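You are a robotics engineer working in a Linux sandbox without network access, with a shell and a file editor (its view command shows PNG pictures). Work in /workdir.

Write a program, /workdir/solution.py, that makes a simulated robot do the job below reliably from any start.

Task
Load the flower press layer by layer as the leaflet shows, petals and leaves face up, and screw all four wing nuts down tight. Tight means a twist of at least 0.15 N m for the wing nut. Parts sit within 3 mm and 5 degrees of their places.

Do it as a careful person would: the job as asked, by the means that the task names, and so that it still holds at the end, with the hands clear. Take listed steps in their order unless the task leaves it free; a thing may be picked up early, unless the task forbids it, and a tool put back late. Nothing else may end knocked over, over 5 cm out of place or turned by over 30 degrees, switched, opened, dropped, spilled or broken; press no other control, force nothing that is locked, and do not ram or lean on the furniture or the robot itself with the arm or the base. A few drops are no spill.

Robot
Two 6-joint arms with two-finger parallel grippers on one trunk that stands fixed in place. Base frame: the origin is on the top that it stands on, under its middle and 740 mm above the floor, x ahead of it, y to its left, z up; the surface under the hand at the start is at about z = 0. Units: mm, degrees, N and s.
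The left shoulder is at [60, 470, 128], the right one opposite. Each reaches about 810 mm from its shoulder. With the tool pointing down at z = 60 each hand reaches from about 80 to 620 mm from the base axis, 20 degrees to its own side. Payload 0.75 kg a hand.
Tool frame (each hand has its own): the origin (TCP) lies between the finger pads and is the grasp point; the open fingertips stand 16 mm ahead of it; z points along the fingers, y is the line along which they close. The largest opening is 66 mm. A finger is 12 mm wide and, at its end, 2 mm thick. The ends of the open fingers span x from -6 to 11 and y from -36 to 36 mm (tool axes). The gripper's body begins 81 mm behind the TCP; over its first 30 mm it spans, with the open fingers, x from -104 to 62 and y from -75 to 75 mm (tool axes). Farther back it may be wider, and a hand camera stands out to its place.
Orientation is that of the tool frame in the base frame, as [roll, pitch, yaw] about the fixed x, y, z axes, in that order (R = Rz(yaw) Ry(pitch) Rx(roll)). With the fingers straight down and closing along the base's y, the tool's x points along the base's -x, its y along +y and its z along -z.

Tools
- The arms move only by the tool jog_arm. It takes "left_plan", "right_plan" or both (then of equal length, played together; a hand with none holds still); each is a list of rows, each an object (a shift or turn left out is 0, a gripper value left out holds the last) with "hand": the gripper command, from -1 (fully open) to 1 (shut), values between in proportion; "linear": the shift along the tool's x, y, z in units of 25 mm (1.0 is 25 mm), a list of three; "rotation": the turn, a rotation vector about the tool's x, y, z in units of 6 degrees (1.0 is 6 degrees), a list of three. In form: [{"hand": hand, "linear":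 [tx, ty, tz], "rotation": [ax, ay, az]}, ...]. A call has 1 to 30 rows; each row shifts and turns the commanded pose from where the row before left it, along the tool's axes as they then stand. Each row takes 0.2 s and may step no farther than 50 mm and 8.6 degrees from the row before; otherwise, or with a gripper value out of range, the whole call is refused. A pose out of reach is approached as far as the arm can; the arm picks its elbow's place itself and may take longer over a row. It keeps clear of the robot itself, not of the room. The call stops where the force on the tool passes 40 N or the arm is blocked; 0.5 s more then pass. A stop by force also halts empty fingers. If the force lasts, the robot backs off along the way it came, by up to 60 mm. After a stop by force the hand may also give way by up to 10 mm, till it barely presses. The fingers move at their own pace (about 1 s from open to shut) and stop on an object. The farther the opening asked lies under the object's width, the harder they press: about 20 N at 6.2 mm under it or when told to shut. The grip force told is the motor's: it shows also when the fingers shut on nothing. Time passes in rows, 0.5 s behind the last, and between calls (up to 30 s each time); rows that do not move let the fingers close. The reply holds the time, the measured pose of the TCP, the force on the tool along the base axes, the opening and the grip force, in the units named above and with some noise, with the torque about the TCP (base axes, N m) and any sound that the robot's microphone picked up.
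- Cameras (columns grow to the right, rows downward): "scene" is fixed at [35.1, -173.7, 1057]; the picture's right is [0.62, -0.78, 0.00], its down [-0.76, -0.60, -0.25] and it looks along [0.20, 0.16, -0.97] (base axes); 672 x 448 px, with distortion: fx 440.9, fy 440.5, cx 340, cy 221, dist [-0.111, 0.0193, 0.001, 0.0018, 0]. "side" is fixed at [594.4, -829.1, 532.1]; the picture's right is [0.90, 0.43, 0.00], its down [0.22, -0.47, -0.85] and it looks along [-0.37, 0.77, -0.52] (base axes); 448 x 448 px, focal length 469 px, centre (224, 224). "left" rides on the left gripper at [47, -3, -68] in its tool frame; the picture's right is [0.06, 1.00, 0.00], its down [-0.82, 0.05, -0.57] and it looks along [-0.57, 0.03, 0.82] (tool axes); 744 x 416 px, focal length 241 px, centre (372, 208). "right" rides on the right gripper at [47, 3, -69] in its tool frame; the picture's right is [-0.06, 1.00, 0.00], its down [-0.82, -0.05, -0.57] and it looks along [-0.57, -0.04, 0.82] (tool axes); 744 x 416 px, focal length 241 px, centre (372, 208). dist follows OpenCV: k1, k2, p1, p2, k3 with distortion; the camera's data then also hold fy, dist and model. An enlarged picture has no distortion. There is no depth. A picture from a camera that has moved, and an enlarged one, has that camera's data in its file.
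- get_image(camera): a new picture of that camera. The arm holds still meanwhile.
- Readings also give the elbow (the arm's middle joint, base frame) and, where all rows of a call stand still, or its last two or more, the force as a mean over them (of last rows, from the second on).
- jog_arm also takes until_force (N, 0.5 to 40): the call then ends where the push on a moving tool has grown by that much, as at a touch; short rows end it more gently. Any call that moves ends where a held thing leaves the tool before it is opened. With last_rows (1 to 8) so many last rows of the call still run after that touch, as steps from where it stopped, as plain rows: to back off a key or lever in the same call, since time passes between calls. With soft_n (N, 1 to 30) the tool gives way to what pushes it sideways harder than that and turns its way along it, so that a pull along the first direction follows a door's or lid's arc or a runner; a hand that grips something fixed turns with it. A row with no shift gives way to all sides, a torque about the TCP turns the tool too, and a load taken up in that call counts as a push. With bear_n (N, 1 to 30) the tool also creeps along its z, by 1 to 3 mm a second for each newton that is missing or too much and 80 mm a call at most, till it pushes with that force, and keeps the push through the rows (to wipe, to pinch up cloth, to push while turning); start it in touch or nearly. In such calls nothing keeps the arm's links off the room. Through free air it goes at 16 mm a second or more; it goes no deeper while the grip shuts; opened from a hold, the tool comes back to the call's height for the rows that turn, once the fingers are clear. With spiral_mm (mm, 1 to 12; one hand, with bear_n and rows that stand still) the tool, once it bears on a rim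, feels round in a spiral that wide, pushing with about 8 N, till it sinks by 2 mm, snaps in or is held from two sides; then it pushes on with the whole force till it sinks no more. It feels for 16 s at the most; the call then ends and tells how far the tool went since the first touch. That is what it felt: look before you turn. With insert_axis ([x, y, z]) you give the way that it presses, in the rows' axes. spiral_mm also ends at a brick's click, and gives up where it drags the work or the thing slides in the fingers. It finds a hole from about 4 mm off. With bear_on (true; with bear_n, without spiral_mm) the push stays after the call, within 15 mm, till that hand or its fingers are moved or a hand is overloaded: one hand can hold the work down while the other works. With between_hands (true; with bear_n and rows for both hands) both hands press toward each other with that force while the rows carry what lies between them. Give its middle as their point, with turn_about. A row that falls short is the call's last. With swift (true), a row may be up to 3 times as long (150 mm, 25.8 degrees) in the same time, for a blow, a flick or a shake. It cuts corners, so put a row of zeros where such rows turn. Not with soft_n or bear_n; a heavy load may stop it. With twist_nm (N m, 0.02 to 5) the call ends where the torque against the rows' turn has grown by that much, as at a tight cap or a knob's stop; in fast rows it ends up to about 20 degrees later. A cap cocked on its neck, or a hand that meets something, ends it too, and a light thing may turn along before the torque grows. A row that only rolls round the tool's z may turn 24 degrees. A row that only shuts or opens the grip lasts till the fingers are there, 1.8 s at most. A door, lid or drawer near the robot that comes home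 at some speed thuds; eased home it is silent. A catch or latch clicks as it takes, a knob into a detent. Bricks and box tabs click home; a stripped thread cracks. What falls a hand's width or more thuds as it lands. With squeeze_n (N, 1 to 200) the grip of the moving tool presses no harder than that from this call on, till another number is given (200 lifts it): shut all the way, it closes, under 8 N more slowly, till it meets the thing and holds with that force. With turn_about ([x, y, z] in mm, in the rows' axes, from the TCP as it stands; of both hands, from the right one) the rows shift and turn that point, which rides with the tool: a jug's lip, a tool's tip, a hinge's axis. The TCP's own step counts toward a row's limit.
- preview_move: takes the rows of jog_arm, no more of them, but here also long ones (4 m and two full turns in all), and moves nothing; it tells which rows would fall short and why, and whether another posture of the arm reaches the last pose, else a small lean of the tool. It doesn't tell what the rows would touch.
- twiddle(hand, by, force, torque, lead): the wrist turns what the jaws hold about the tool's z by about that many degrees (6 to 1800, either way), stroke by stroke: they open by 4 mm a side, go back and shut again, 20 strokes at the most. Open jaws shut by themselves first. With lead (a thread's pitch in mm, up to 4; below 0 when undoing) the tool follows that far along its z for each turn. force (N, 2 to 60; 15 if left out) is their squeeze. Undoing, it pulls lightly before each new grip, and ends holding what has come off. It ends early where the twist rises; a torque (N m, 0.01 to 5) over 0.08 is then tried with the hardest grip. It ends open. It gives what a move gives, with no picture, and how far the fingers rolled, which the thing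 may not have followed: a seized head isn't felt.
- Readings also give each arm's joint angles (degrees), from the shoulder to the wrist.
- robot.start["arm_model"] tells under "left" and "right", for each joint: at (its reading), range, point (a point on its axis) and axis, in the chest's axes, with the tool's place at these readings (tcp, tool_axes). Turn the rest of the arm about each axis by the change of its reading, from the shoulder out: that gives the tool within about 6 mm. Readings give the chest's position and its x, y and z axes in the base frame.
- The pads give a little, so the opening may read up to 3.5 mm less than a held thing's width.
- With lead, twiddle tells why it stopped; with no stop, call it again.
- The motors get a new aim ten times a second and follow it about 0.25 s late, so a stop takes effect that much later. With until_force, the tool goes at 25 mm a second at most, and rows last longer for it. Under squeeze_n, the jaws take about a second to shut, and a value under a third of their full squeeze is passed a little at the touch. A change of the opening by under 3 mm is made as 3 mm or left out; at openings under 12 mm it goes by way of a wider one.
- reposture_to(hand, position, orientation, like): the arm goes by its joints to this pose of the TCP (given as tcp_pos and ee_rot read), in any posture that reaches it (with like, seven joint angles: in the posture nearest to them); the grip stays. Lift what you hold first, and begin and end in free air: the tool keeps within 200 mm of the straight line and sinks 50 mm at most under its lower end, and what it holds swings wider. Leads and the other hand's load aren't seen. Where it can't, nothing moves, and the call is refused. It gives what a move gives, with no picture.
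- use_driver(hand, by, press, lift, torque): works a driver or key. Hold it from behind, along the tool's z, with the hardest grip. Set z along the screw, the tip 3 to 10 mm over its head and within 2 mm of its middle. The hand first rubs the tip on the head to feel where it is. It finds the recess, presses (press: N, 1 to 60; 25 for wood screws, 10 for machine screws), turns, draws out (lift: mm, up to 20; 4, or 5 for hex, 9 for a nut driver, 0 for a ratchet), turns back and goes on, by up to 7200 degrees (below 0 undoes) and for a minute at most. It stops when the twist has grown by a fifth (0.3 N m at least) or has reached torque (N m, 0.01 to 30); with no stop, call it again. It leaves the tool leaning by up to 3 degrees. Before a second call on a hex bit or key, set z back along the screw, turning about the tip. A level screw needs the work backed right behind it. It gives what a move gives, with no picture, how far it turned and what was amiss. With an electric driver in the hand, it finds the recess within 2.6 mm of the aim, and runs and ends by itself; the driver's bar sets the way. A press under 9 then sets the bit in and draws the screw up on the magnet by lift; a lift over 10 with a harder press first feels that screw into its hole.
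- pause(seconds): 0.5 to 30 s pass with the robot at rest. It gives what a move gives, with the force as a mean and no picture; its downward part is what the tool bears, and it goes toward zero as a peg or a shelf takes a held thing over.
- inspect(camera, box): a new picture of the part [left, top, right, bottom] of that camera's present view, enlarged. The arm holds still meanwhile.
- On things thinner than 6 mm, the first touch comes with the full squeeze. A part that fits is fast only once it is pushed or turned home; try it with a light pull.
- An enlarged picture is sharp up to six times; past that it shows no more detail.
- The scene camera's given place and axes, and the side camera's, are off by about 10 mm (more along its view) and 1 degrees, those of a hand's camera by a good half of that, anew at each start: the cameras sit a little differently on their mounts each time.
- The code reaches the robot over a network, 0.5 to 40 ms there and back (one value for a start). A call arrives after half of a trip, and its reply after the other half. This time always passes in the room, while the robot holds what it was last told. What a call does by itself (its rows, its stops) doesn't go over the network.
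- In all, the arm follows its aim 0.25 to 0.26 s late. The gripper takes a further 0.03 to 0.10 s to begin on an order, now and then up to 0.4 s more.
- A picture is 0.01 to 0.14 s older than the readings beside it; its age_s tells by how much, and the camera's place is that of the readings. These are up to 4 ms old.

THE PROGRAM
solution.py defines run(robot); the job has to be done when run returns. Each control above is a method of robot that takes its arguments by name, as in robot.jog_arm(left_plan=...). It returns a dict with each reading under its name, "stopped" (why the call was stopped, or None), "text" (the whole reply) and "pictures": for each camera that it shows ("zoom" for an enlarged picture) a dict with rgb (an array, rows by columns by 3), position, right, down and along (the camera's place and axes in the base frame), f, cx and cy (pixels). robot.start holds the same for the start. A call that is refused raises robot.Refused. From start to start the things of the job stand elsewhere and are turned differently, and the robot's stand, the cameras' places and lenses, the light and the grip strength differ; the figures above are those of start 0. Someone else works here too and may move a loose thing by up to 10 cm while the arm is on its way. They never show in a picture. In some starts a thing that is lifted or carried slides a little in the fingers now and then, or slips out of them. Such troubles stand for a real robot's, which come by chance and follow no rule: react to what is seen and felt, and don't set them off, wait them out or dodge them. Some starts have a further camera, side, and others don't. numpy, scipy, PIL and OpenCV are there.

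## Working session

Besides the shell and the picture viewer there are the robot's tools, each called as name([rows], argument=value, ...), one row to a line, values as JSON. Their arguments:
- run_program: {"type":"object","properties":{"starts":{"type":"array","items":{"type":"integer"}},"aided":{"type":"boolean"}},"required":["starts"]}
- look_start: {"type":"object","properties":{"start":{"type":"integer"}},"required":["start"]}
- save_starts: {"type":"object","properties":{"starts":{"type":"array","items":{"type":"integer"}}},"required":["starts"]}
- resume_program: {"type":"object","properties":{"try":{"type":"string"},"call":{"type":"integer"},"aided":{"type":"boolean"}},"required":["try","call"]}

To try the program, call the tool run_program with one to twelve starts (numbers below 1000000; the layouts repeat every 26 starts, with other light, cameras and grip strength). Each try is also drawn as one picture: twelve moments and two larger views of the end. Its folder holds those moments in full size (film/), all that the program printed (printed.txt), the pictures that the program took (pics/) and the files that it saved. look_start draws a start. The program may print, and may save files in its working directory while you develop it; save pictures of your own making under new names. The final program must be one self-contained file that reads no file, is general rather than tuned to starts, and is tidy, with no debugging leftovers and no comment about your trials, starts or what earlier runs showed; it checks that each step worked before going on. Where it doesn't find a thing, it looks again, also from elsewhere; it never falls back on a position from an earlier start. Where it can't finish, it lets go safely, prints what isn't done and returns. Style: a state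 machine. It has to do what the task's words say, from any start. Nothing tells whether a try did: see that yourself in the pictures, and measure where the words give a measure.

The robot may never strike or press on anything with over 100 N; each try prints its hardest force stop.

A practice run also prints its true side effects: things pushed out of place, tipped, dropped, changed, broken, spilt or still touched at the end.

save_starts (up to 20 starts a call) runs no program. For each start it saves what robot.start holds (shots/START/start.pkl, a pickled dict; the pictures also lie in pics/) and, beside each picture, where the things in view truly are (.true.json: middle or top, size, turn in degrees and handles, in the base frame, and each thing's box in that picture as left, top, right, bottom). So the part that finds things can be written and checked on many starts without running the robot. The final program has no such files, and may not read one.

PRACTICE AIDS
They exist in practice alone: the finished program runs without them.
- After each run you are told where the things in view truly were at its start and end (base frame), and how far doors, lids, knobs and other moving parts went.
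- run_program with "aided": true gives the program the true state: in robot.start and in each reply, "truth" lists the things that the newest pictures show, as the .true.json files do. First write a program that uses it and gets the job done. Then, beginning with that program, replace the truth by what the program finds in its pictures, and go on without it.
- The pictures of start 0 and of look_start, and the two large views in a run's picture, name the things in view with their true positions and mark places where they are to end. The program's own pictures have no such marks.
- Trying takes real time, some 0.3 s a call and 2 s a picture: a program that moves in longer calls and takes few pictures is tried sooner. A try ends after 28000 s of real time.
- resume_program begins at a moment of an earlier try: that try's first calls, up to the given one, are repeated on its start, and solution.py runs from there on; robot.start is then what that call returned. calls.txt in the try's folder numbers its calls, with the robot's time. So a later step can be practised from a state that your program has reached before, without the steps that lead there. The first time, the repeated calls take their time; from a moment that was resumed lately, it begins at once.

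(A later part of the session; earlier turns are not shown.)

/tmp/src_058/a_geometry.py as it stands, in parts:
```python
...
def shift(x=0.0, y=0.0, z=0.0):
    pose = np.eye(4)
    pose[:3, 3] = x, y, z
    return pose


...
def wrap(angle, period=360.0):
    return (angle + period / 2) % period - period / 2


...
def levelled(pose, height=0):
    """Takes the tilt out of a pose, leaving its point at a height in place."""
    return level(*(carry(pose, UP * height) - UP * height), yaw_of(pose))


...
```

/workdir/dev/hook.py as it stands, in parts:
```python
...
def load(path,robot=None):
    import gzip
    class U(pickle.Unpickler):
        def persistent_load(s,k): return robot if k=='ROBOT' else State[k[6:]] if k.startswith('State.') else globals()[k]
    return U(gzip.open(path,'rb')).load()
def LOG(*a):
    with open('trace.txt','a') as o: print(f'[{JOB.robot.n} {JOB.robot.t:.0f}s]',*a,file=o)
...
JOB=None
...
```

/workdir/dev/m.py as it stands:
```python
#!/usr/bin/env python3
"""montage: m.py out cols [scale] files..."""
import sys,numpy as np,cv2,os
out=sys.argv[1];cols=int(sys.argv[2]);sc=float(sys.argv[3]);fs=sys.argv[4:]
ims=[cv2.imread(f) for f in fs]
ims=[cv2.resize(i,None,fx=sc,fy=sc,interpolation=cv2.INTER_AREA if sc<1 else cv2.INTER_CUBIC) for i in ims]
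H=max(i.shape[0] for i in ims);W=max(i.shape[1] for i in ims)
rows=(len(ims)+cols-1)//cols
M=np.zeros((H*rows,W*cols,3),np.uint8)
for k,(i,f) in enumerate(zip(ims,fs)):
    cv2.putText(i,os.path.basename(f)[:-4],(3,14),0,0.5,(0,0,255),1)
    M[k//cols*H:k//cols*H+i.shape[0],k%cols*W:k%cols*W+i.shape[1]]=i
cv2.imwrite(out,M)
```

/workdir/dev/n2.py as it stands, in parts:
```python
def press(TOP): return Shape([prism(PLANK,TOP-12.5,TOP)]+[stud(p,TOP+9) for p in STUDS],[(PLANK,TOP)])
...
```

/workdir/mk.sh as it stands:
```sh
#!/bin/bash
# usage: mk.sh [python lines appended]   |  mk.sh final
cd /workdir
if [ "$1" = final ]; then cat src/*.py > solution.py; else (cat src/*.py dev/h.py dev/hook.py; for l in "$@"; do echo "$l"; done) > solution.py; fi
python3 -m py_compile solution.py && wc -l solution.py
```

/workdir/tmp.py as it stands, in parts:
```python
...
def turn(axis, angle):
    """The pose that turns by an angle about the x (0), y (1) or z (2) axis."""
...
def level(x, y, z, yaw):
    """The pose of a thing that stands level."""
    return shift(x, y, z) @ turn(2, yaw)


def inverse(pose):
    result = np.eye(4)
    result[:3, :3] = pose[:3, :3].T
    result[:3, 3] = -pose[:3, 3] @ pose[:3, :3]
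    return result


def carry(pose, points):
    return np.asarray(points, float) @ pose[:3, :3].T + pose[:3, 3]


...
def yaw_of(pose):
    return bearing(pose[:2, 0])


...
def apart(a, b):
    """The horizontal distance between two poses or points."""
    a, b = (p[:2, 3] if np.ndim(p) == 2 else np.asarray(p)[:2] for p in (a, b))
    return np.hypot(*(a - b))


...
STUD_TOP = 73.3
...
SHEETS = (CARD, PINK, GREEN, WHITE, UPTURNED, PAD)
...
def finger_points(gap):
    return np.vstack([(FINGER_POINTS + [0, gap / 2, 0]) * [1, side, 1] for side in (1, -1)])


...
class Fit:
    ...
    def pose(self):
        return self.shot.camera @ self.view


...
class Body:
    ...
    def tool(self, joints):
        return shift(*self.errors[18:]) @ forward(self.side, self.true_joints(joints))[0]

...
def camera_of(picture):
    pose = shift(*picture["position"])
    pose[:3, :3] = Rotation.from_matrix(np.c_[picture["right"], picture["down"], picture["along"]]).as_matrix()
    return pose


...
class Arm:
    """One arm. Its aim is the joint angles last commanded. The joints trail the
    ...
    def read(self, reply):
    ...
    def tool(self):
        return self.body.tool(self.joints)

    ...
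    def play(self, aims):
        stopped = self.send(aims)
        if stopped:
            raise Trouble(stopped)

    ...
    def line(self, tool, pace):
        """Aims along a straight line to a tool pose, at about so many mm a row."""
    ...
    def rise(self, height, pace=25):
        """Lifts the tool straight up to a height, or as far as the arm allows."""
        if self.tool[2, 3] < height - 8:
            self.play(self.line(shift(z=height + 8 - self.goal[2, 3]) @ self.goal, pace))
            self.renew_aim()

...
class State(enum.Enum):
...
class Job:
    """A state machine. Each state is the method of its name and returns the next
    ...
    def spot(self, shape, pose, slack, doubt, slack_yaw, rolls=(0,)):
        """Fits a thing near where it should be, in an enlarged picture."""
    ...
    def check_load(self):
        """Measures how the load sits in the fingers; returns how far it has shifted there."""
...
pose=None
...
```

View /workdir/v/a.jpg

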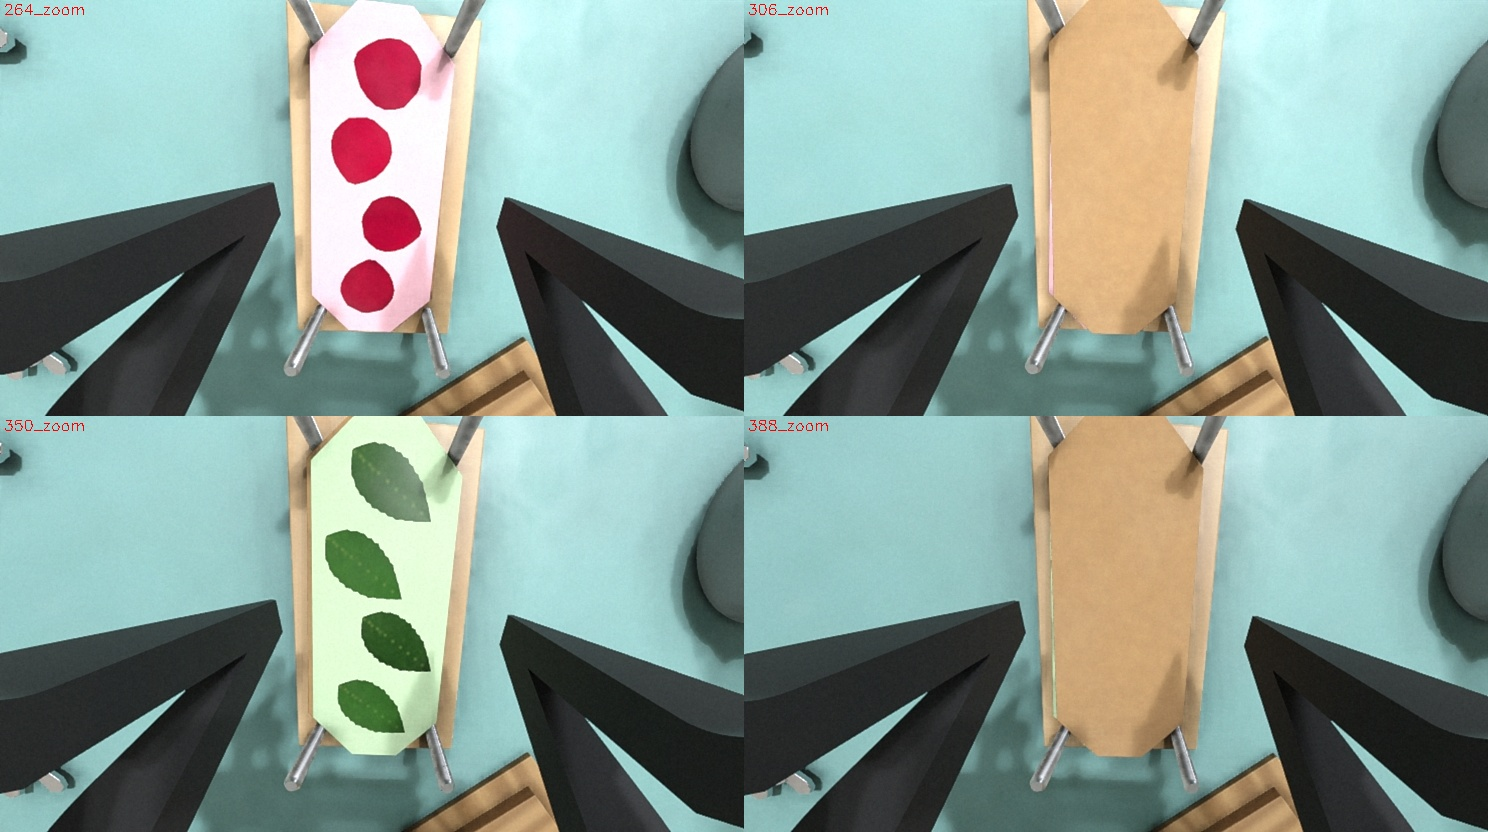

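```bash
cd /workdir && cat >> dev/hook.py <<'E'
def STACK(job):
    """practice only: logs where the sheets in the press truly lie"""
    tr=job.robot.truth or []; b=[t for t in tr if t['name']=='press base']
    if not b: return
    B=level(*b[0]['centre'][:2],0,(b[0]['yaw']+90)%180-90)
    s=sorted([t for t in tr if t['name'] in('press card','blotter','press pad') and apart(np.array(t['centre']),B)<15],key=lambda t:t['centre'][2])
    LOG('STACK',b[0]['centre'],b[0]['yaw'],*['z%d(%.1f %.1f %d)'%(t['centre'][2],*carry(inverse(B),t['centre'])[:2],(t['yaw']-b[0]['yaw']+90)%180-90) for t in s])
def _install_stack():
    sight=Job.sight
    def f(s,slack):
        sight(s,slack)
        if s.state is State.SIGHT_PRESS: STACK(s)
    Job.sight=f
    let_go=Job.let_go
    def g(s,pose):
        a=s.arm
        if a.load.kind in SHEETS and s.state is State.LAY_LAYER:
            P=inverse(s.press.pose@turn(2,180*(abs(yaw_of(s.press.pose))>90)))
            tips=carry(P@a.tool,finger_points(a.gap))
            LOG('RELEASE',a.load.kind.name,'sheet',(P@a.carried)[:3,3]-[0,0,s.press.top],'tip z over top %.1f'%(tips[:,2].min()-s.press.top),'force',a.force,'gap',a.gap)
            t0=a.tool; let_go(s,pose); LOG('  opened',(P@a.tool)[:3,3]-(P@t0)[:3,3],a.force)
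        else: let_go(s,pose)
    Job.let_go=g
_install_stack()
E
./mk.sh 'STOP_AT=lambda j: len(j.press.layers)>7'
```

```text
2439 solution.py
```

run_program(starts=[269,280], aided=true)

```text
start 269: the program ran to its end; ended at 693 s after 449 calls; force stops 0; side effects: none; picture: runs/075_start269/film.png
truly, at the start (base frame, mm): press base middle [279.0, -42.0, 37.0], turned 86.0 degrees; press card middle [237.0, 100.0, 18.0], turned 7.0 degrees; blotter middle [398.0, 215.0, 17.0], turned 7.0 degrees; press card middle [224.0, 189.0, 18.0], turned 8.0 degrees; blotter middle [372.0, 393.0, 17.0], turned 10.0 degrees; press card middle [211.0, 278.0, 18.0], turned 10.0 degrees; blotter middle [411.0, 125.0, 17.0], turned 10.0 degrees; press card middle [198.0, 367.0, 18.0], turned 7.0 degrees; press pad middle [385.0, 304.0, 19.0], turned 8.0 degrees; top board middle [456.0, -251.0, 19.0], turned -74.0 degrees; collar middle [96.0, -283.0, 5.0], turned 150.0 degrees; collar middle [418.0, 23.0, 5.0], turned -57.0 degrees; collar middle [269.0, -362.0, 5.0], turned -107.0 degrees; collar middle [485.0, -392.0, 5.0], turned 99.0 degrees; wing nut middle [438.0, -73.0, 7.0], turned 159.0 degrees; wing nut middle [339.0, -213.0, 7.0], turned -79.0 degrees
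truly, at the end (base frame, mm): press base middle [218.0, -73.0, 37.0], turned 55.0 degrees; press card middle [219.0, -73.0, 23.0], turned 56.0 degrees; blotter middle [218.0, -74.0, 26.0], turned 54.0 degrees; press card middle [217.0, -73.0, 28.0], turned 55.0 degrees; blotter middle [216.0, -73.0, 31.0], turned 55.0 degrees; press card middle [217.0, -72.0, 33.0], turned 54.0 degrees; blotter middle [217.0, -72.0, 35.0], turned -126.0 degrees; press card middle [217.0, -72.0, 38.0], turned 54.0 degrees; press pad middle [217.0, -75.0, 42.0], turned 54.0 degrees; top board middle [456.0, -251.0, 19.0], turned -74.0 degrees; collar middle [96.0, -283.0, 5.0], turned 150.0 degrees; collar middle [418.0, 23.0, 5.0], turned -57.0 degrees; collar middle [269.0, -362.0, 5.0], turned -107.0 degrees; collar middle [485.0, -392.0, 5.0], turned 99.0 degrees; wing nut middle [438.0, -73.0, 7.0], turned 159.0 degrees; wing nut middle [339.0, -213.0, 7.0], turned -79.0 degrees
stop at SIGHT_PRESS 449 693.1
calls 449 time 693.1

start 280: the program ran to its end; ended at 779 s after 508 calls; force stops 0; side effects: none; picture: runs/075_start280/film.png
truly, at the start (base frame, mm): press base middle [249.0, 58.0, 37.0], turned -128.0 degrees; press card middle [224.0, 233.0, 18.0], turned -10.0 degrees; blotter middle [411.0, 297.0, 17.0], turned -10.0 degrees; press card middle [237.0, 322.0, 18.0], turned -8.0 degrees; blotter middle [437.0, 475.0, 17.0], turned -7.0 degrees; press card middle [250.0, 411.0, 18.0], turned -7.0 degrees; blotter middle [398.0, 208.0, 17.0], turned -7.0 degrees; press card middle [263.0, 501.0, 18.0], turned -10.0 degrees; press pad middle [424.0, 386.0, 19.0], turned -8.0 degrees; top board middle [459.0, -231.0, 19.0],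 turned -177.0 degrees; collar middle [431.0, -123.0, 5.0], turned -130.0 degrees; collar middle [174.0, -165.0, 5.0], turned -40.0 degrees; collar middle [508.0, -67.0, 5.0], turned -105.0 degrees; collar middle [412.0, -77.0, 5.0], turned 77.0 degrees; wing nut middle [298.0, -150.0, 7.0], turned -25.0 degrees; wing nut middle [300.0, -201.0, 7.0], turned -23.0 degrees
truly, at the end (base frame, mm): press base middle [213.0, -67.0, 37.0], turned -120.0 degrees; press card middle [215.0, -68.0, 23.0], turned 60.0 degrees; blotter middle [215.0, -68.0, 26.0], turned 60.0 degrees; press card middle [212.0, -68.0, 28.0], turned 60.0 degrees; blotter middle [211.0, -66.0, 31.0], turned 61.0 degrees; press card middle [214.0, -67.0, 33.0], turned 60.0 degrees; blotter middle [214.0, -67.0, 35.0], turned 60.0 degrees; press card middle [212.0, -66.0, 38.0], turned 60.0 degrees; press pad middle [213.0, -67.0, 42.0], turned 61.0 degrees; top board middle [459.0, -231.0, 19.0], turned -177.0 degrees; collar middle [431.0, -123.0, 5.0], turned -130.0 degrees; collar middle [120.0, -188.0, 5.0], turned -41.0 degrees; collar middle [508.0, -67.0, 5.0], turned -105.0 degrees; collar middle [412.0, -77.0, 5.0], turned 77.0 degrees; wing nut middle [298.0, -150.0, 7.0], turned -25.0 degrees; wing nut middle [300.0, -201.0, 7.0], turned -23.0 degrees
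stop at SIGHT_PRESS 508 779.1
calls 508 time 779.1
```

```bash
cd /workdir; for r in 269 280; do grep -E "STACK|RELEASE|opened|sight_press .* s=0.[7-9]" runs/075_start$r/trace.txt | cut -c1-200; done
```

```text
[148 268s] STACK [218.0, -73.0, 37.0] 55.0
[174 299s] RELEASE card sheet [0.75 0.53 6.21] tip z over top 2.0 force [ 1.5 -1.7  3.9] gap 59.7
[175 300s]   opened [ 0.13 -0.38 -1.24] [ 1.9 -3.   5.8]
    [179] sight_press card s=0.94 n=463 (214.2 -70.8 22.8 y55.3 t0.6) 
[180 304s] STACK [218.0, -73.0, 37.0] 55.0 z24(1.4 -0.2 0)
[207 342s] RELEASE pink blotter sheet [-1.63  0.77  6.5 ] tip z over top 1.3 force [ 1.5 -1.4  2.8] gap 59.7
[208 343s]   opened [ 0.22  0.26 -1.94] [-3.   5.7  0.8]
    [212] sight_press pink_blotter s=0.99 n=441 (213.3 -73.1 26.3 y55.0 t0.6) 
[213 347s] STACK [218.0, -73.0, 37.0] 55.0 z24(1.1 -1.6 0) z26(-1.6 -1.1 -1)
[241 385s] RELEASE card sheet [-1.59  0.48  5.69] tip z over top 1.3 force [ 1.1 -2.3  4.6] gap 59.7
[242 386s]   opened [-0.33  0.27 -0.3 ] [-1.2  2.   4.9]
    [246] sight_press card s=0.97 n=440 (214.1 -72.9 28.1 y53.6 t0.5) 
[247 390s] STACK [218.0, -73.0, 37.0] 55.0 z24(0.3 -2.2 0) z26(-1.1 -2.0 -2) z29(-1.6 -1.1 -2)
[283 450s] RELEASE green blotter sheet [-0.82 -0.62  4.58] tip z over top 0.7 force [ 1.1 -2.5  3.5] gap 59.7
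[284 451s]   opened [-0.17 -0.83 -0.55] [ 2.3 -6.   6. ]
    [288] sight_press green_blotter s=0.99 n=442 (214.0 -71.8 30.9 y56.3 t0.2) 
[289 454s] STACK [218.0, -73.0, 37.0] 55.0 z23(0.6 -0.8 1) z26(-0.8 -0.6 -1) z28(-0.6 0.8 0) z31(0.0 0.0 1)
[316 491s] RELEASE card sheet [ 0.45 -0.43  5.97] tip z over top 2.1 force [ 0.4 -1.8  3.4] gap 59.7
[317 492s]   opened [ 0.25  0.18 -1.68] [-1.7  5.7  0.4]
    [321] sight_press card s=0.95 n=444 (215.4 -70.9 33.6 y54.6 t1.1) 
[322 495s] STACK [218.0, -73.0, 37.0] 55.0 z23(0.6 -0.8 1) z26(-0.8 -0.6 -1) z28(-0.6 0.8 0) z31(0.0 0.0 1) z34(0.6 -0.8 -1)
[357 560s] RELEASE white blotter sheet [-0.11 -0.72  5.22] tip z over top 1.4 force [ 1.4 -3.   3.4] gap 59.7
[358 561s]   opened [ 0.39 -0.2  -0.19] [-0.7  3.2  2.8]
    [362] sight_press white_blotter s=0.97 n=442 (213.3 -71.5 35.9 y54.3 t0.2) 
[363 565s] STACK [218.0, -73.0, 37.0] 55.0 z23(0.6 -0.8 1) z26(-0.8 -0.6 -1) z28(-0.6 0.8 0) z31(-1.1 1.6 0) z33(0.2 1.4 -1) z36(-0.6 0.8 -1)
[398 617s] RELEASE card sheet [0.13 0.35 2.85] tip z over top 0.1 force [ 1.4 -1.4  5.6] gap 59.7
[399 618s]   opened [ 0.51 -2.23 -0.08] [ 2.6 -3.4  6.4]
    [403] sight_press card s=0.97 n=439 (214.7 -70.4 37.2 y55.4 t0.4) 
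[404 621s] STACK [218.0, -73.0, 37.0] 55.0 z23(0.6 -0.8 1) z26(-0.8 -0.6 -1) z28(-0.6 0.8 0) z31(-1.1 1.6 0) z33(0.2 1.4 -1) z36(0.2 1.4 -1) z38(0.8 0.6 0)
[442 682s] RELEASE pad sheet [-1.35 -0.16  4.88] tip z over top 1.0 force [ 0.7 -0.8  3.5] gap 59.7
[443 683s]   opened [ 0.78  0.11 -1.64] [-2.8  5.8  0.4]
    [447] sight_press pad s=0.94 n=434 (213.6 -73.2 39.8 y54.3 t0.3) 
[448 687s] STACK [218.0, -73.0, 37.0] 55.0 z23(0.6 -0.8 1) z26(-0.8 -0.6 -1) z28(-0.6 0.8 0) z31(-1.1 1.6 0) z33(0.2 1.4 -1) z35(0.2 1.4 -1) z38(0.2 1.4 -1) z42(-2.2 -0.3 -1)
[199 339s] STACK [213.0, -67.0, 37.0] -120.0
[234 391s] RELEASE card sheet [ 0.36 -0.7   5.02] tip z over top 1.4 force [1.6 0.1 5.6] gap 59.4
[235 392s]   opened [-0.36  0.36 -0.05] [-4.   7.1  4.4]
    [239] sight_press card s=0.94 n=423 (212.9 -64.9 22.6 y60.8 t0.4) 
[240 396s] STACK [213.0, -67.0, 37.0] -120.0 z24(0.5 -0.9 0)
[274 450s] RELEASE pink blotter sheet [-0.01 -0.54  6.05] tip z over top 1.3 force [ 1.  -1.   4.5] gap 59.4
[275 450s]   opened [-0.05  0.85 -1.91] [ 0.  -1.5  3.1]
    [279] sight_press pink_blotter s=0.99 n=435 (213.7 -66.2 26.0 y60.2 t0.4) 
[280 454s] STACK [213.0, -67.0, 37.0] -120.0 z24(1.0 -1.7 0) z26(0.1 -2.2 0)
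[311 502s] RELEASE card sheet [-1.65 -0.66  3.39] tip z over top 1.2 force [0.7 0.1 3.6] gap 59.6
[312 503s]   opened [-0.12  1.2  -2.22] [-2.   6.2  1.4]
    [316] sight_press card s=0.97 n=437 (211.0 -66.4 27.9 y60.4 t0.2) 
[317 507s] STACK [213.0, -67.0, 37.0] -120.0 z24(0.1 -2.2 0) z26(0.1 -2.2 0) z29(-2.2 -0.1 0)
[349 557s] RELEASE green blotter sheet [-0.71  0.27  6.64] tip z over top 1.8 force [ 1.2 -0.5  2.9] gap 59.4
[350 558s]   opened [-0.46  1.11 -2.34] [-0.7  0.9  2.5]
    [354] sight_press green_blotter s=0.99 n=444 (210.5 -65.3 30.9 y60.5 t0.3) 
[355 562s] STACK [213.0, -67.0, 37.0] -120.0 z23(0.1 -2.2 0) z26(0.1 -2.2 0) z28(-1.7 -1.0 -1) z31(-0.5 0.9 0)
[385 606s] RELEASE card sheet [-0.83 -0.58  4.69] tip z over top 1.1 force [-0.6  3.3  4.2] gap 59.9
[386 606s]   opened [-0.3  -0.89  0.4 ] [ 0.4 -2.3  3.5]
    [390] sight_press card s=0.98 n=451 (211.9 -65.7 32.3 y60.6 t0.0) 
[391 610s] STACK [213.0, -67.0, 37.0] -120.0 z23(0.1 -2.2 0) z26(0.1 -2.2 0) z28(-1.4 0.4 0) z31(-0.1 2.2 1) z33(-0.9 -0.5 0)
[423 657s] RELEASE white blotter sheet [-0.61 -1.45  8.49] tip z over top 4.5 force [ 1.  -0.6  3.8] gap 59.6
[424 658s]   opened [-0.2   0.45 -1.94] [-0.2  0.   2.3]
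    [428] sight_press white_blotter s=0.99 n=459 (213.3 -66.0 35.6 y60.8 t0.3) 
[429 662s] STACK [213.0, -67.0, 37.0] -120.0 z23(0.1 -2.2 0) z26(0.1 -2.2 0) z28(-1.4 0.4 0) z31(-0.1 2.2 1) z33(-0.9 -0.5 0) z36(0.1 -2.2 0)
[463 716s] RELEASE card sheet [-0.16 -0.05  1.06] tip z over top 1.4 force [-0.3  0.2  3.6] gap 59.4
[464 717s]   opened [ 0.14  0.54 -1.91] [-1.4  2.5  1.5]
    [468] sight_press card s=0.97 n=454 (211.5 -65.1 37.3 y60.2 t0.3) 
[469 721s] STACK [213.0, -67.0, 37.0] -120.0 z23(0.1 -2.2 0) z26(0.1 -2.2 0) z28(-1.4 0.4 0) z31(-0.1 2.2 1) z33(-0.4 -1.4 -1) z36(-0.4 -1.4 0) z38(-0.0 -0.0 0)
[500 767s] RELEASE pad sheet [-0.66 -0.71  4.62] tip z over top 1.8 force [ 0.7 -1.1  3.4] gap 59.6
[501 768s]   opened [ 0.08  0.15 -1.92] [-2.3  5.9  0.7]
    [505] sight_press pad s=0.97 n=453 (211.2 -64.8 39.6 y61.3 t1.1) 
[506 771s] STACK [213.0, -67.0, 37.0] -120.0 z23(0.1 -2.2 0) z26(0.1 -2.2 0) z28(-1.4 0.4 0) z31(-0.1 2.2 1) z33(0.5 -0.9 0) z35(0.5 -0.9 0) z38(0.4 1.4 0) z42(-0.0 -0.0 1)
```

```bash
cd /workdir && ls runs/075_start269/st | head -12; cat > dev/x1.py <<'E'
def _exp():
    lay=Job.lay_layer
    def let_go(s,pose):
        a=s.arm; P=s.press.pose@turn(2,180*(abs(yaw_of(s.press.pose))>90))
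        a.rise(a.tool[2,3]+10,3)
        for d in [(0,9),(0,-16),(0,16),(0,-9),(9,0),(-16,0),(16,0),(-9,0),(7,7),(-13,-13),(7,7),(7,-7),(-13,13)]:
            a.play(a.line(shift(*(P[:3,:3]@np.r_[d,0]))@a.goal,1)); s.robot.pause(seconds=1)
            a.read(s.robot.last)
            s.check_load()
            f=s.spot(s.press.shape,s.press.pose,10,(3,2,.7,3),5); s.press.pose=levelled(f.pose,STUD_TOP)
            P=s.press.pose@turn(2,180*(abs(yaw_of(s.press.pose))>90))
            o=inverse(P)@a.carried
            print(d,'%.2f'%f.score,o[:3,3],'yaw %.1f'%wrap(yaw_of(o),180),a.force); STACK(s)
        raise SystemExit
    Job.let_go=let_go
_exp()
E
grep -n "^def wrap" -A4 src/a_geometry.py; P=$(ls runs/075_start269/st/*LAY_LAYER* | head -1); ./mk.sh "RESUME='/workdir/$P'" "$(cat dev/x1.py)"; echo $P
```

```text
0002_PREPARE.pkl
0010_FIND_PRESS.pkl
0013_CALIBRATE.pkl
0033_SURVEY.pkl
0059_MOVE_PRESS.pkl
0077_FIND_PRESS.pkl
0082_CALIBRATE.pkl
0104_SURVEY.pkl
0131_SURVEY.pkl
0145_SIGHT_PRESS.pkl
0148_LAY_LAYER.pkl
0176_SIGHT_PRESS.pkl
76:def wrap(angle, period=360.0):
77-    return (angle + period / 2) % period - period / 2
78-
79-
80-def apart(a, b):
2455 solution.py
runs/075_start269/st/0148_LAY_LAYER.pkl
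```

resume_program(try="075_start269", call=148, aided=true)

```text
start 269: the program ran to its end; ended at 378 s after 83 calls; force stops 0; side effects: press card is still touched; picture: runs/076_start269/film.png
truly, at the start (base frame, mm): press base middle [279.0, -42.0, 37.0], turned 86.0 degrees; press card middle [237.0, 100.0, 18.0], turned 7.0 degrees; blotter middle [398.0, 215.0, 17.0], turned 7.0 degrees; press card middle [224.0, 189.0, 18.0], turned 8.0 degrees; blotter middle [372.0, 393.0, 17.0], turned 10.0 degrees; press card middle [211.0, 278.0, 18.0], turned 10.0 degrees; blotter middle [411.0, 125.0, 17.0], turned 10.0 degrees; press card middle [198.0, 367.0, 18.0], turned 7.0 degrees; press pad middle [385.0, 304.0, 19.0], turned 8.0 degrees; top board middle [456.0, -251.0, 19.0], turned -74.0 degrees; collar middle [96.0, -283.0, 5.0], turned 150.0 degrees; collar middle [418.0, 23.0, 5.0], turned -57.0 degrees; collar middle [269.0, -362.0, 5.0], turned -107.0 degrees; collar middle [485.0, -392.0, 5.0], turned 99.0 degrees; wing nut middle [438.0, -73.0, 7.0], turned 159.0 degrees; wing nut middle [339.0, -213.0, 7.0], turned -79.0 degrees
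truly, at the end (base frame, mm): press base middle [216.0, -72.0, 37.0], turned 58.0 degrees; press card middle [215.0, -69.0, 34.0], turned 55.0 degrees; blotter middle [398.0, 215.0, 17.0], turned 7.0 degrees; press card middle [224.0, 189.0, 18.0], turned 8.0 degrees; blotter middle [372.0, 393.0, 17.0], turned 10.0 degrees; press card middle [211.0, 278.0, 18.0], turned 10.0 degrees; blotter middle [411.0, 125.0, 17.0], turned 10.0 degrees; press card middle [198.0, 367.0, 18.0], turned 7.0 degrees; press pad middle [385.0, 304.0, 19.0], turned 8.0 degrees; top board middle [456.0, -251.0, 19.0], turned -74.0 degrees; collar middle [96.0, -283.0, 5.0], turned 150.0 degrees; collar middle [418.0, 23.0, 5.0], turned -57.0 degrees; collar middle [269.0, -362.0, 5.0], turned -107.0 degrees; collar middle [485.0, -392.0, 5.0], turned 99.0 degrees; wing nut middle [438.0, -73.0, 7.0], turned 159.0 degrees; wing nut middle [339.0, -213.0, 7.0], turned -79.0 degrees
(0, 9) 0.82 [-2.37  1.57 34.61] yaw -1.2 [  7.6 -13.6  -2.5]
(0, -16) 0.72 [-1.84 -2.65 42.24] yaw -1.8 [-6.2 14.8 -0.7]
(0, 16) 0.91 [ 1.09  2.07 33.26] yaw -2.2 [  7.1 -14.2  -2.2]
(0, -9) 0.69 [-4.77 -0.77 42.59] yaw -3.2 [-3.7  8.8 -0.7]
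(9, 0) 0.76 [ 1.57  1.68 37.54] yaw -2.9 [ 2.3 -9.3 -0.3]
(-16, 0) 0.79 [-4.07 -2.74 41.86] yaw -2.6 [-4.4 14.8  0.3]
(16, 0) 0.92 [ 1.76  1.48 32.24] yaw -3.0 [  3.9 -12.5  -1.5]
(-9, 0) 0.88 [-0.54 -1.13 36.73] yaw -2.2 [-2.6  6.  -2.1]
(7, 7) 0.83 [ 1.16  2.32 35.31] yaw -3.1 [  5.7 -15.1  -1.2]
(-13, -13) 0.86 [-3.01 -3.79 41.39] yaw -3.6 [-5.4 15.6 -0.4]
(7, 7) 0.86 [ 0.78  1.35 33.06] yaw -3.2 [  5.4 -12.6  -0.3]
(7, -7) 0.90 [ 1.65  1.54 34.31] yaw -3.6 [-2.4 -0.3 -3.3]
(-13, 13) 0.92 [ 1.06  2.08 33.56] yaw -2.4 [ 4.3 -8.8 -2.6]
```

```bash
cd /workdir && cat > dev/x2.py <<'E'
def _exp():
    def peek(what,cam='left'):
        s=JOB
        if s.state not in (State.LAY_LAYER,State.SIGHT_PRESS) or not s.press.layers: return
        a=s.arm
        if 'side' in s.robot.start['pictures'] or True:
            try:
                p=s.robot.get_image(camera='side')['pictures']['side']
                v=carry(inverse(camera_of(p)),s.press.pose[:3,3]+[0,0,35]); u=v[:2]/v[2]*p['f']+[p['cx'],p['cy']]
                z=s.robot.inspect(camera='side',box=[float(t) for t in np.r_[u-45,u+45]])['pictures']['zoom']
                cv2.imwrite(f'ov/z{s.robot.n:04d}_{what}.jpg',np.asarray(z['rgb'])[...,::-1])
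            except Exception as e: s.robot.get_image(camera='scene')
        a.read(s.robot.last)
        P=inverse(s.press.pose@turn(2,180*(abs(yaw_of(s.press.pose))>90)))
        tips=carry(P@a.tool,[[4,-a.gap/2,16],[4,a.gap/2,16]])-[0,0,s.press.top]
        LOG('PEEK',what,tips.round(1).tolist(),a.force); STACK(s)
    go_down=Job.go_down
    def gd(s,tool,*x,**k):
        go_down(s,tool,*x,**k)
        if s.arm.load: peek('down')
    Job.go_down=gd
    lg=Job.let_go
    def let_go(s,pose): lg(s,pose); peek('opened')
    Job.let_go=let_go
    lo=Arm.lift_off
    def lift_off(a): lo(a); peek('lifted')
    Arm.lift_off=lift_off
_exp()
E
./mk.sh "RESUME='/workdir/runs/075_start269/st/0148_LAY_LAYER.pkl'" 'STOP_AT=lambda j: len(j.press.layers)>6' "$(cat dev/x2.py)"
```

```text
2468 solution.py
```

resume_program(try="075_start269", call=148, aided=true)

```text
start 269: the program ran to its end; ended at 1644 s after 821 calls; force stops 0; side effects: none; picture: runs/077_start269/film.png
truly, at the start (base frame, mm): press base middle [279.0, -42.0, 37.0], turned 86.0 degrees; press card middle [237.0, 100.0, 18.0], turned 7.0 degrees; blotter middle [398.0, 215.0, 17.0], turned 7.0 degrees; press card middle [224.0, 189.0, 18.0], turned 8.0 degrees; blotter middle [372.0, 393.0, 17.0], turned 10.0 degrees; press card middle [211.0, 278.0, 18.0], turned 10.0 degrees; blotter middle [411.0, 125.0, 17.0], turned 10.0 degrees; press card middle [198.0, 367.0, 18.0], turned 7.0 degrees; press pad middle [385.0, 304.0, 19.0], turned 8.0 degrees; top board middle [456.0, -251.0, 19.0], turned -74.0 degrees; collar middle [96.0, -283.0, 5.0], turned 150.0 degrees; collar middle [418.0, 23.0, 5.0], turned -57.0 degrees; collar middle [269.0, -362.0, 5.0],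 turned -107.0 degrees; collar middle [485.0, -392.0, 5.0], turned 99.0 degrees; wing nut middle [438.0, -73.0, 7.0], turned 159.0 degrees; wing nut middle [339.0, -213.0, 7.0], turned -79.0 degrees
truly, at the end (base frame, mm): press base middle [216.0, -69.0, 37.0], turned 56.0 degrees; press card middle [215.0, -69.0, 23.0], turned 56.0 degrees; blotter middle [215.0, -67.0, 26.0], turned 56.0 degrees; press card middle [225.0, 202.0, 18.0], turned 4.0 degrees; blotter middle [215.0, -67.0, 31.0], turned 56.0 degrees; press card middle [215.0, -68.0, 28.0], turned 56.0 degrees; blotter middle [411.0, 126.0, 17.0], turned 10.0 degrees; press card middle [205.0, 367.0, 18.0], turned 5.0 degrees; press pad middle [385.0, 304.0, 19.0], turned 8.0 degrees; top board middle [456.0, -251.0, 19.0], turned -74.0 degrees; collar middle [96.0, -283.0, 5.0], turned 150.0 degrees; collar middle [418.0, 23.0, 5.0], turned -57.0 degrees; collar middle [269.0, -362.0, 5.0], turned -107.0 degrees; collar middle [485.0, -392.0, 5.0], turned 99.0 degrees; wing nut middle [438.0, -73.0, 7.0], turned 159.0 degrees; wing nut middle [339.0, -213.0, 7.0], turned -79.0 degrees
LAY_LAYER: 'left_tcp_pos'
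[225] RECOVER: stopped in row 5 (left hand): the held thing left the tool; the commanded pose is now the measured one
LAY_LAYER: 'left_tcp_pos'
LAY_LAYER: 'left_tcp_pos'
[354] RECOVER: stopped in row 5 (left hand): the held thing left the tool; the commanded pose is now the measured one
LAY_LAYER: 'left_tcp_pos'
[412] RECOVER: stopped in row 5 (left hand): the held thing left the tool; the commanded pose is now the measured one
LAY_LAYER: 'left_tcp_pos'
LAY_LAYER: 'left_tcp_pos'
LAY_LAYER: 'left_tcp_pos'
LAY_LAYER: 'left_tcp_pos'
LAY_LAYER: 'left_tcp_pos'
LAY_LAYER: 'left_tcp_pos'
LAY_LAYER: 'left_tcp_pos'
LAY_LAYER: 'left_tcp_pos'
LAY_LAYER: 'left_tcp_pos'
Not done: the card is not laid; the white blotter is not laid; the card is not laid; the pad is not laid; the top board is not laid; 4 collars are not on; 4 wing nuts are not tight
calls 969 time 1643.7
```

```bash
cd /workdir; grep -E "STACK|RELEASE|PEEK" runs/077_start269/trace.txt | sed 's/STACK \[218.0, -73.0, 37.0\] 55.0//' | cut -c1-200; ls runs/077_start269/ov | grep ^z
```

```text
[189 333s] RELEASE card sheet [-1.05  0.96  4.15] tip z over top 0.7 force [ 1.7 -4.1  5.4] gap 59.7
[195 338s] STACK [218.0, -73.0, 37.0] 54.0 z24(-1.4 0.2 0)
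[252 426s]  z24(-0.6 0.8 -1) z26(0.2 1.4 -1)
[315 530s]  z24(-0.6 0.8 -1) z26(0.2 1.4 -1)
[380 636s] STACK [218.0, -72.0, 37.0] 55.0 z24(-2.0 1.1 0) z26(-0.3 2.2 -1) z29(-1.1 1.6 0)
[438 732s] STACK [217.0, -71.0, 37.0] 55.0 z23(-0.6 0.8 0) z26(0.2 1.4 0) z28(0.2 1.4 0) z31(0.2 1.4 0)
[507 867s] STACK [216.0, -69.0, 37.0] 56.0 z23(-1.4 0.3 -1) z26(0.3 1.4 -1) z28(0.3 1.4 0) z31(0.3 1.4 -1)
[569 971s] STACK [216.0, -69.0, 37.0] 56.0 z23(-1.4 0.3 -1) z26(0.3 1.4 -1) z28(0.3 1.4 0) z31(0.3 1.4 -1)
[627 1062s] STACK [216.0, -69.0, 37.0] 56.0 z23(-0.6 0.8 0) z26(1.1 1.9 0) z28(0.3 1.4 0) z31(0.3 1.4 -1)
[683 1147s] STACK [216.0, -69.0, 37.0] 56.0 z23(-0.6 0.8 0) z26(1.1 1.9 0) z28(0.3 1.4 0) z31(1.1 1.9 -1)
[740 1232s] STACK [216.0, -69.0, 37.0] 56.0 z23(-0.6 0.8 0) z26(1.1 1.9 0) z28(0.3 1.4 0) z31(1.1 1.9 -1)
[800 1329s] STACK [216.0, -69.0, 37.0] 56.0 z23(-0.6 0.8 0) z26(1.1 1.9 0) z28(0.3 1.4 0) z31(1.1 1.9 -1)
[858 1423s] STACK [216.0, -69.0, 37.0] 56.0 z23(-0.6 0.8 0) z26(1.1 1.9 0) z28(0.3 1.4 0) z31(1.1 1.9 0)
[923 1553s] STACK [216.0, -69.0, 37.0] 56.0 z23(-0.6 0.8 0) z26(1.1 1.9 0) z28(0.3 1.4 0) z31(1.1 1.9 0)
z0224_down.jpg
z0287_down.jpg
z0353_down.jpg
z0411_down.jpg
z0478_down.jpg
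z0541_down.jpg
z0600_down.jpg
z0655_down.jpg
z0713_down.jpg
z0772_down.jpg
z0831_down.jpg
z0894_down.jpg
z0958_down.jpg
```

```bash
cd /workdir && python3 dev/m.py v/a.jpg 3 1 runs/077_start269/ov/z0{224,353,411,478,541,600}_down.jpg; sed -i 's/        a.read(s.robot.last)\n//' dev/x2.py; python3 - <<'E'
s=open('/workdir/dev/x2.py').read().replace("        a.read(s.robot.last)\n","")
open('/workdir/dev/x2.py','w').write(s)
E
./mk.sh "RESUME='/workdir/runs/075_start269/st/0148_LAY_LAYER.pkl'" 'STOP_AT=lambda j: len(j.press.layers)>5 or j.setbacks' "$(cat dev/x2.py)"
```

```text
2467 solution.py
```

View /workdir/v/a.jpg

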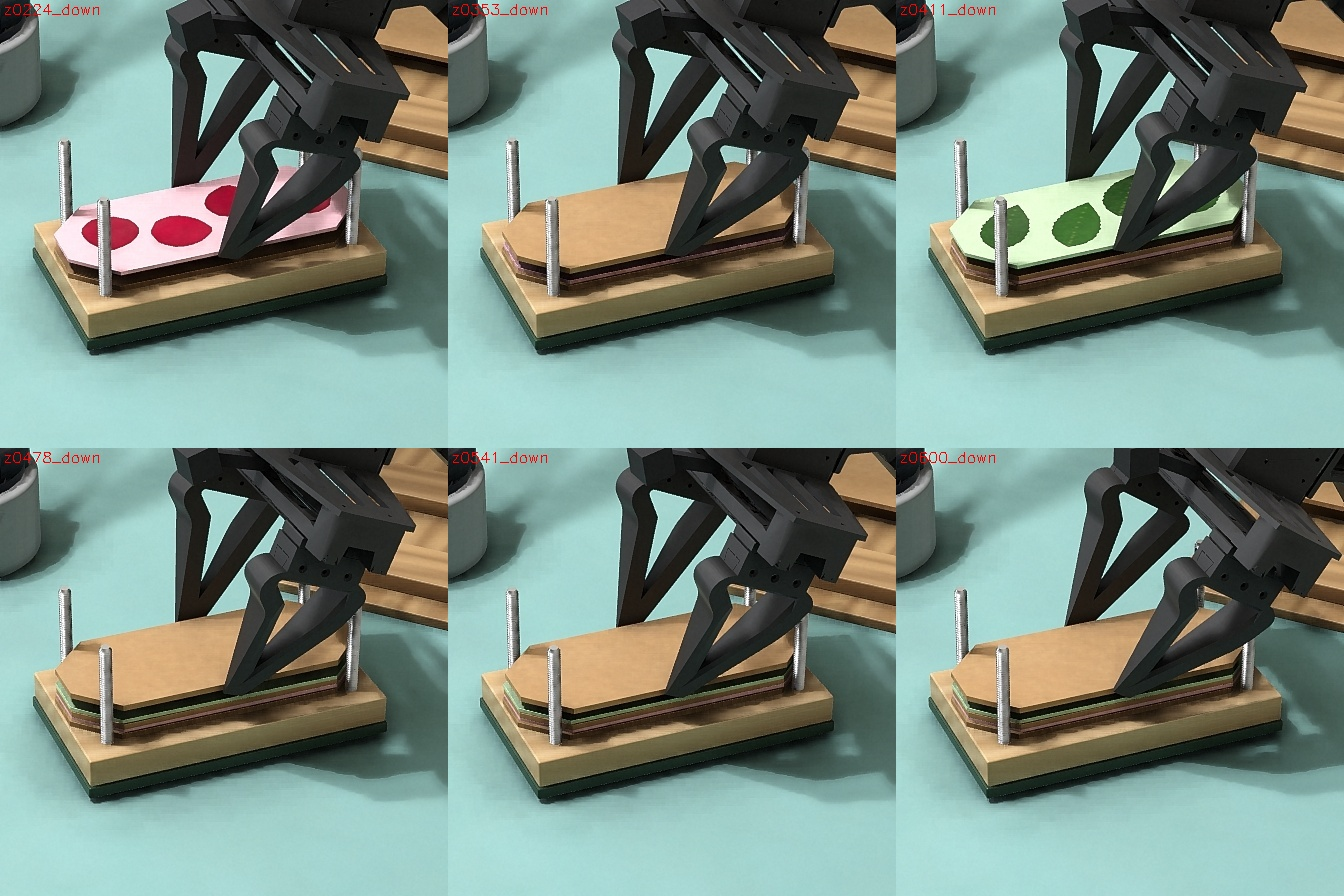

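resume_program(try="075_start269", call=148, aided=true)

```text
start 269: the program ran to its end; ended at 581 s after 252 calls; force stops 0; side effects: none; picture: runs/078_start269/film.png
truly, at the start (base frame, mm): press base middle [279.0, -42.0, 37.0], turned 86.0 degrees; press card middle [237.0, 100.0, 18.0], turned 7.0 degrees; blotter middle [398.0, 215.0, 17.0], turned 7.0 degrees; press card middle [224.0, 189.0, 18.0], turned 8.0 degrees; blotter middle [372.0, 393.0, 17.0], turned 10.0 degrees; press card middle [211.0, 278.0, 18.0], turned 10.0 degrees; blotter middle [411.0, 125.0, 17.0], turned 10.0 degrees; press card middle [198.0, 367.0, 18.0], turned 7.0 degrees; press pad middle [385.0, 304.0, 19.0], turned 8.0 degrees; top board middle [456.0, -251.0, 19.0], turned -74.0 degrees; collar middle [96.0, -283.0, 5.0], turned 150.0 degrees; collar middle [418.0, 23.0, 5.0], turned -57.0 degrees; collar middle [269.0, -362.0, 5.0], turned -107.0 degrees; collar middle [485.0, -392.0, 5.0], turned 99.0 degrees; wing nut middle [438.0, -73.0, 7.0], turned 159.0 degrees; wing nut middle [339.0, -213.0, 7.0], turned -79.0 degrees
truly, at the end (base frame, mm): press base middle [218.0, -73.0, 37.0], turned 54.0 degrees; blotter middle [219.0, -75.0, 26.0], turned 54.0 degrees; press card middle [217.0, -72.0, 28.0], turned 54.0 degrees; press card middle [219.0, -73.0, 33.0], turned 55.0 degrees; blotter middle [218.0, -73.0, 36.0], turned -125.0 degrees; press card middle [198.0, 367.0, 18.0], turned 7.0 degrees; press pad middle [385.0, 304.0, 19.0], turned 8.0 degrees; top board middle [456.0, -251.0, 19.0], turned -74.0 degrees; collar middle [96.0, -283.0, 5.0], turned 150.0 degrees; collar middle [418.0, 23.0, 5.0], turned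 -57.0 degrees; collar middle [269.0, -362.0, 5.0], turned -107.0 degrees; collar middle [485.0, -392.0, 5.0], turned 99.0 degrees; wing nut middle [438.0, -73.0, 7.0], turned 159.0 degrees; wing nut middle [339.0, -213.0, 7.0], turned -79.0 degrees; wing nut middle [229.0, -280.0, 7.0], turned -54.0 degrees; wing nut middle [49.0, -300.0, 7.0], turned -100.0 degrees
stop at LAY_LAYER 400 580.6
calls 400 time 580.6
```

```bash
cd /workdir; grep -E "STACK|RELEASE|PEEK" runs/078_start269/trace.txt | sed 's/STACK \[218.0, -73.0, 37.0\] 55.0//' | cut -c1-200; ls runs/078_start269/ov | grep ^z
```

```text
[181 317s] RELEASE card sheet [0.26 0.52 4.46] tip z over top 0.9 force [ 1.1 -0.3  3. ] gap 59.7
[187 322s] STACK [218.0, -73.0, 37.0] 54.0 z24(0.0 0.0 0)
[218 361s] PEEK down [[-2.3, -31.1, 2.1], [-2.2, 28.6, 2.5]] [ 0.8 -0.6  3.8]
[218 361s] STACK [218.0, -73.0, 37.0] 54.0 z24(0.0 0.0 0) z30(-1.0 -2.0 0)
[218 361s] RELEASE pink blotter sheet [-1.02 -1.22  5.08] tip z over top 0.4 force [ 0.8 -0.6  3.8] gap 59.7
[221 362s] PEEK opened [[-1.9, -34.3, 1.8], [-2.1, 31.0, 2.3]] [-0.9  4.6  3.1]
[221 362s] STACK [218.0, -73.0, 37.0] 54.0 z24(0.2 1.4 0) z26(-1.6 -1.2 0)
[224 363s] PEEK lifted [[-3.1, -36.0, 13.5], [-3.3, 29.6, 13.0]] [ 2.9 -6.9 -4.9]
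[224 363s] STACK [218.0, -73.0, 37.0] 54.0 z24(0.2 1.4 0) z26(-1.6 -1.2 0)
[228 366s] STACK [218.0, -73.0, 37.0] 54.0 z24(0.2 1.4 0) z26(-1.6 -1.2 0)
[267 425s] PEEK down [[-2.6, -28.7, 2.7], [-2.3, 31.0, 3.9]] [-1.9  2.7  3.6]
[267 425s] STACK [218.0, -73.0, 37.0] 54.0 z23(0.2 1.4 0) z27(-1.6 -1.2 0) z32(-1.4 0.2 0)
[267 425s] RELEASE card sheet [-1.07  1.1   4.23] tip z over top 0.8 force [-1.9  2.7  3.6] gap 59.7
[270 426s] PEEK opened [[-3.0, -33.1, 2.5], [-2.8, 32.5, 3.6]] [ 0.8 -1.6  3.4]
[270 426s] STACK [218.0, -73.0, 37.0] 54.0 z24(0.0 0.0 -1) z26(-1.0 -2.0 -1) z29(-0.8 -0.6 -1)
[273 427s] PEEK lifted [[-2.3, -32.8, 12.8], [-1.8, 32.8, 13.2]] [ 1.4 -2.7 -4.2]
[273 427s] STACK [218.0, -73.0, 37.0] 54.0 z24(0.0 0.0 -1) z26(-1.0 -2.0 0) z29(-0.8 -0.6 0)
[277 430s] STACK [218.0, -73.0, 37.0] 54.0 z24(0.0 0.0 -1) z26(-1.0 -2.0 0) z29(-0.8 -0.6 0)
[309 476s] PEEK down [[-1.7, -30.1, 2.3], [-1.7, 29.6, 2.9]] [-0.1 -1.4  4.1]
[309 476s] STACK [218.0, -73.0, 37.0] 54.0 z23(0.0 0.0 -1) z26(-1.0 -2.0 0) z28(-0.8 -0.6 0) z35(0.6 -0.8 0)
[309 476s] RELEASE green blotter sheet [-0.17 -0.12  4.86] tip z over top 0.4 force [-0.1 -1.4  4.1] gap 59.7
[312 476s] PEEK opened [[-1.1, -32.9, 1.2], [-1.3, 32.7, 2.0]] [0.3 0.9 2.8]
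[312 476s] STACK [218.0, -73.0, 37.0] 54.0 z23(0.0 0.0 -1) z26(-1.0 -2.0 0) z28(0.2 1.4 0) z31(0.8 0.6 1)
[315 478s] PEEK lifted [[-1.4, -33.2, 11.3], [-1.4, 32.4, 11.2]] [ 2.5 -7.5 -4. ]
[315 478s] STACK [218.0, -73.0, 37.0] 54.0 z23(0.0 0.0 -1) z26(-1.0 -2.0 0) z28(0.2 1.4 0) z31(0.8 0.6 1)
[319 480s] STACK [218.0, -73.0, 37.0] 54.0 z23(0.0 0.0 -1) z26(-1.0 -2.0 0) z28(0.2 1.4 0) z31(0.8 0.6 1)
[350 522s] PEEK down [[-0.6, -30.6, 4.0], [-0.9, 29.1, 4.8]] [ 0.7 -2.1  4.4]
[350 522s] STACK [218.0, -73.0, 37.0] 54.0 z23(0.0 0.0 -1) z26(-1.0 -2.0 0) z28(0.2 1.4 0) z31(0.8 0.6 1) z38(0.6 -0.8 1)
[350 522s] RELEASE card sheet [ 0.5  -0.74  5.5 ] tip z over top 2.1 force [ 0.7 -2.1  4.4] gap 59.7
[353 522s] PEEK opened [[-0.6, -33.0, 1.7], [-0.7, 32.6, 2.8]] [-1.6  2.9  1.7]
[353 522s] STACK [218.0, -73.0, 37.0] 54.0 z23(0.0 0.0 -1) z26(-1.0 -2.0 0) z28(0.2 1.4 0) z31(0.8 0.6 1) z33(0.6 -0.8 1)
[356 524s] PEEK lifted [[-0.8, -33.1, 18.0], [-0.8, 32.5, 17.5]] [  6.5 -13.3  -0.6]
[356 524s] STACK [218.0, -73.0, 37.0] 54.0 z23(0.0 0.0 -1) z26(-1.0 -2.0 0) z28(0.2 1.4 0) z31(0.8 0.6 1) z33(0.6 -0.8 1)
[360 526s] STACK [218.0, -73.0, 37.0] 54.0 z23(0.0 0.0 -1) z26(-1.0 -2.0 0) z28(0.2 1.4 0) z31(0.8 0.6 1) z33(0.6 -0.8 1)
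[390 576s] PEEK down [[-0.5, -29.2, 4.6], [-0.6, 30.5, 4.7]] [-1.3  1.1  2.2]
[390 576s] STACK [218.0, -73.0, 37.0] 54.0 z23(0.0 0.0 -1) z26(-1.0 -2.0 0) z28(0.2 1.4 0) z31(0.8 0.6 1) z33(0.6 -0.8 1) z41(0.0 0.0 1)
[390 576s] RELEASE white blotter sheet [0.4  0.71 7.1 ] tip z over top 2.7 force [-1.3  1.1  2.2] gap 59.7
[393 577s] PEEK opened [[-0.5, -32.4, 4.3], [-0.7, 33.2, 4.5]] [0.1 0.9 2.3]
[393 577s] STACK [218.0, -73.0, 37.0] 54.0 z23(0.0 0.0 -1) z26(-1.0 -2.0 0) z28(0.2 1.4 0) z31(0.8 0.6 1) z33(0.6 -0.8 1) z36(0.0 0.0 1)
[396 578s] PEEK lifted [[-1.4, -34.0, 17.0], [-1.6, 31.6, 15.9]] [ 3.1 -9.3 -3.1]
[396 578s] STACK [218.0, -73.0, 37.0] 54.0 z23(0.0 0.0 -1) z26(-1.0 -2.0 0) z28(0.2 1.4 0) z31(0.8 0.6 1) z33(0.6 -0.8 1) z36(0.0 0.0 1)
[400 581s] STACK [218.0, -73.0, 37.0] 54.0 z23(0.0 0.0 -1) z26(-1.0 -2.0 0) z28(0.2 1.4 0) z31(0.8 0.6 1) z33(0.6 -0.8 1) z36(0.0 0.0 1)
z0218_down.jpg
z0221_opened.jpg
z0224_lifted.jpg
z0267_down.jpg
z0270_opened.jpg
z0273_lifted.jpg
z0309_down.jpg
z0312_opened.jpg
z0315_lifted.jpg
z0350_down.jpg
z0353_opened.jpg
z0356_lifted.jpg
z0390_down.jpg
z0393_opened.jpg
z0396_lifted.jpg
```

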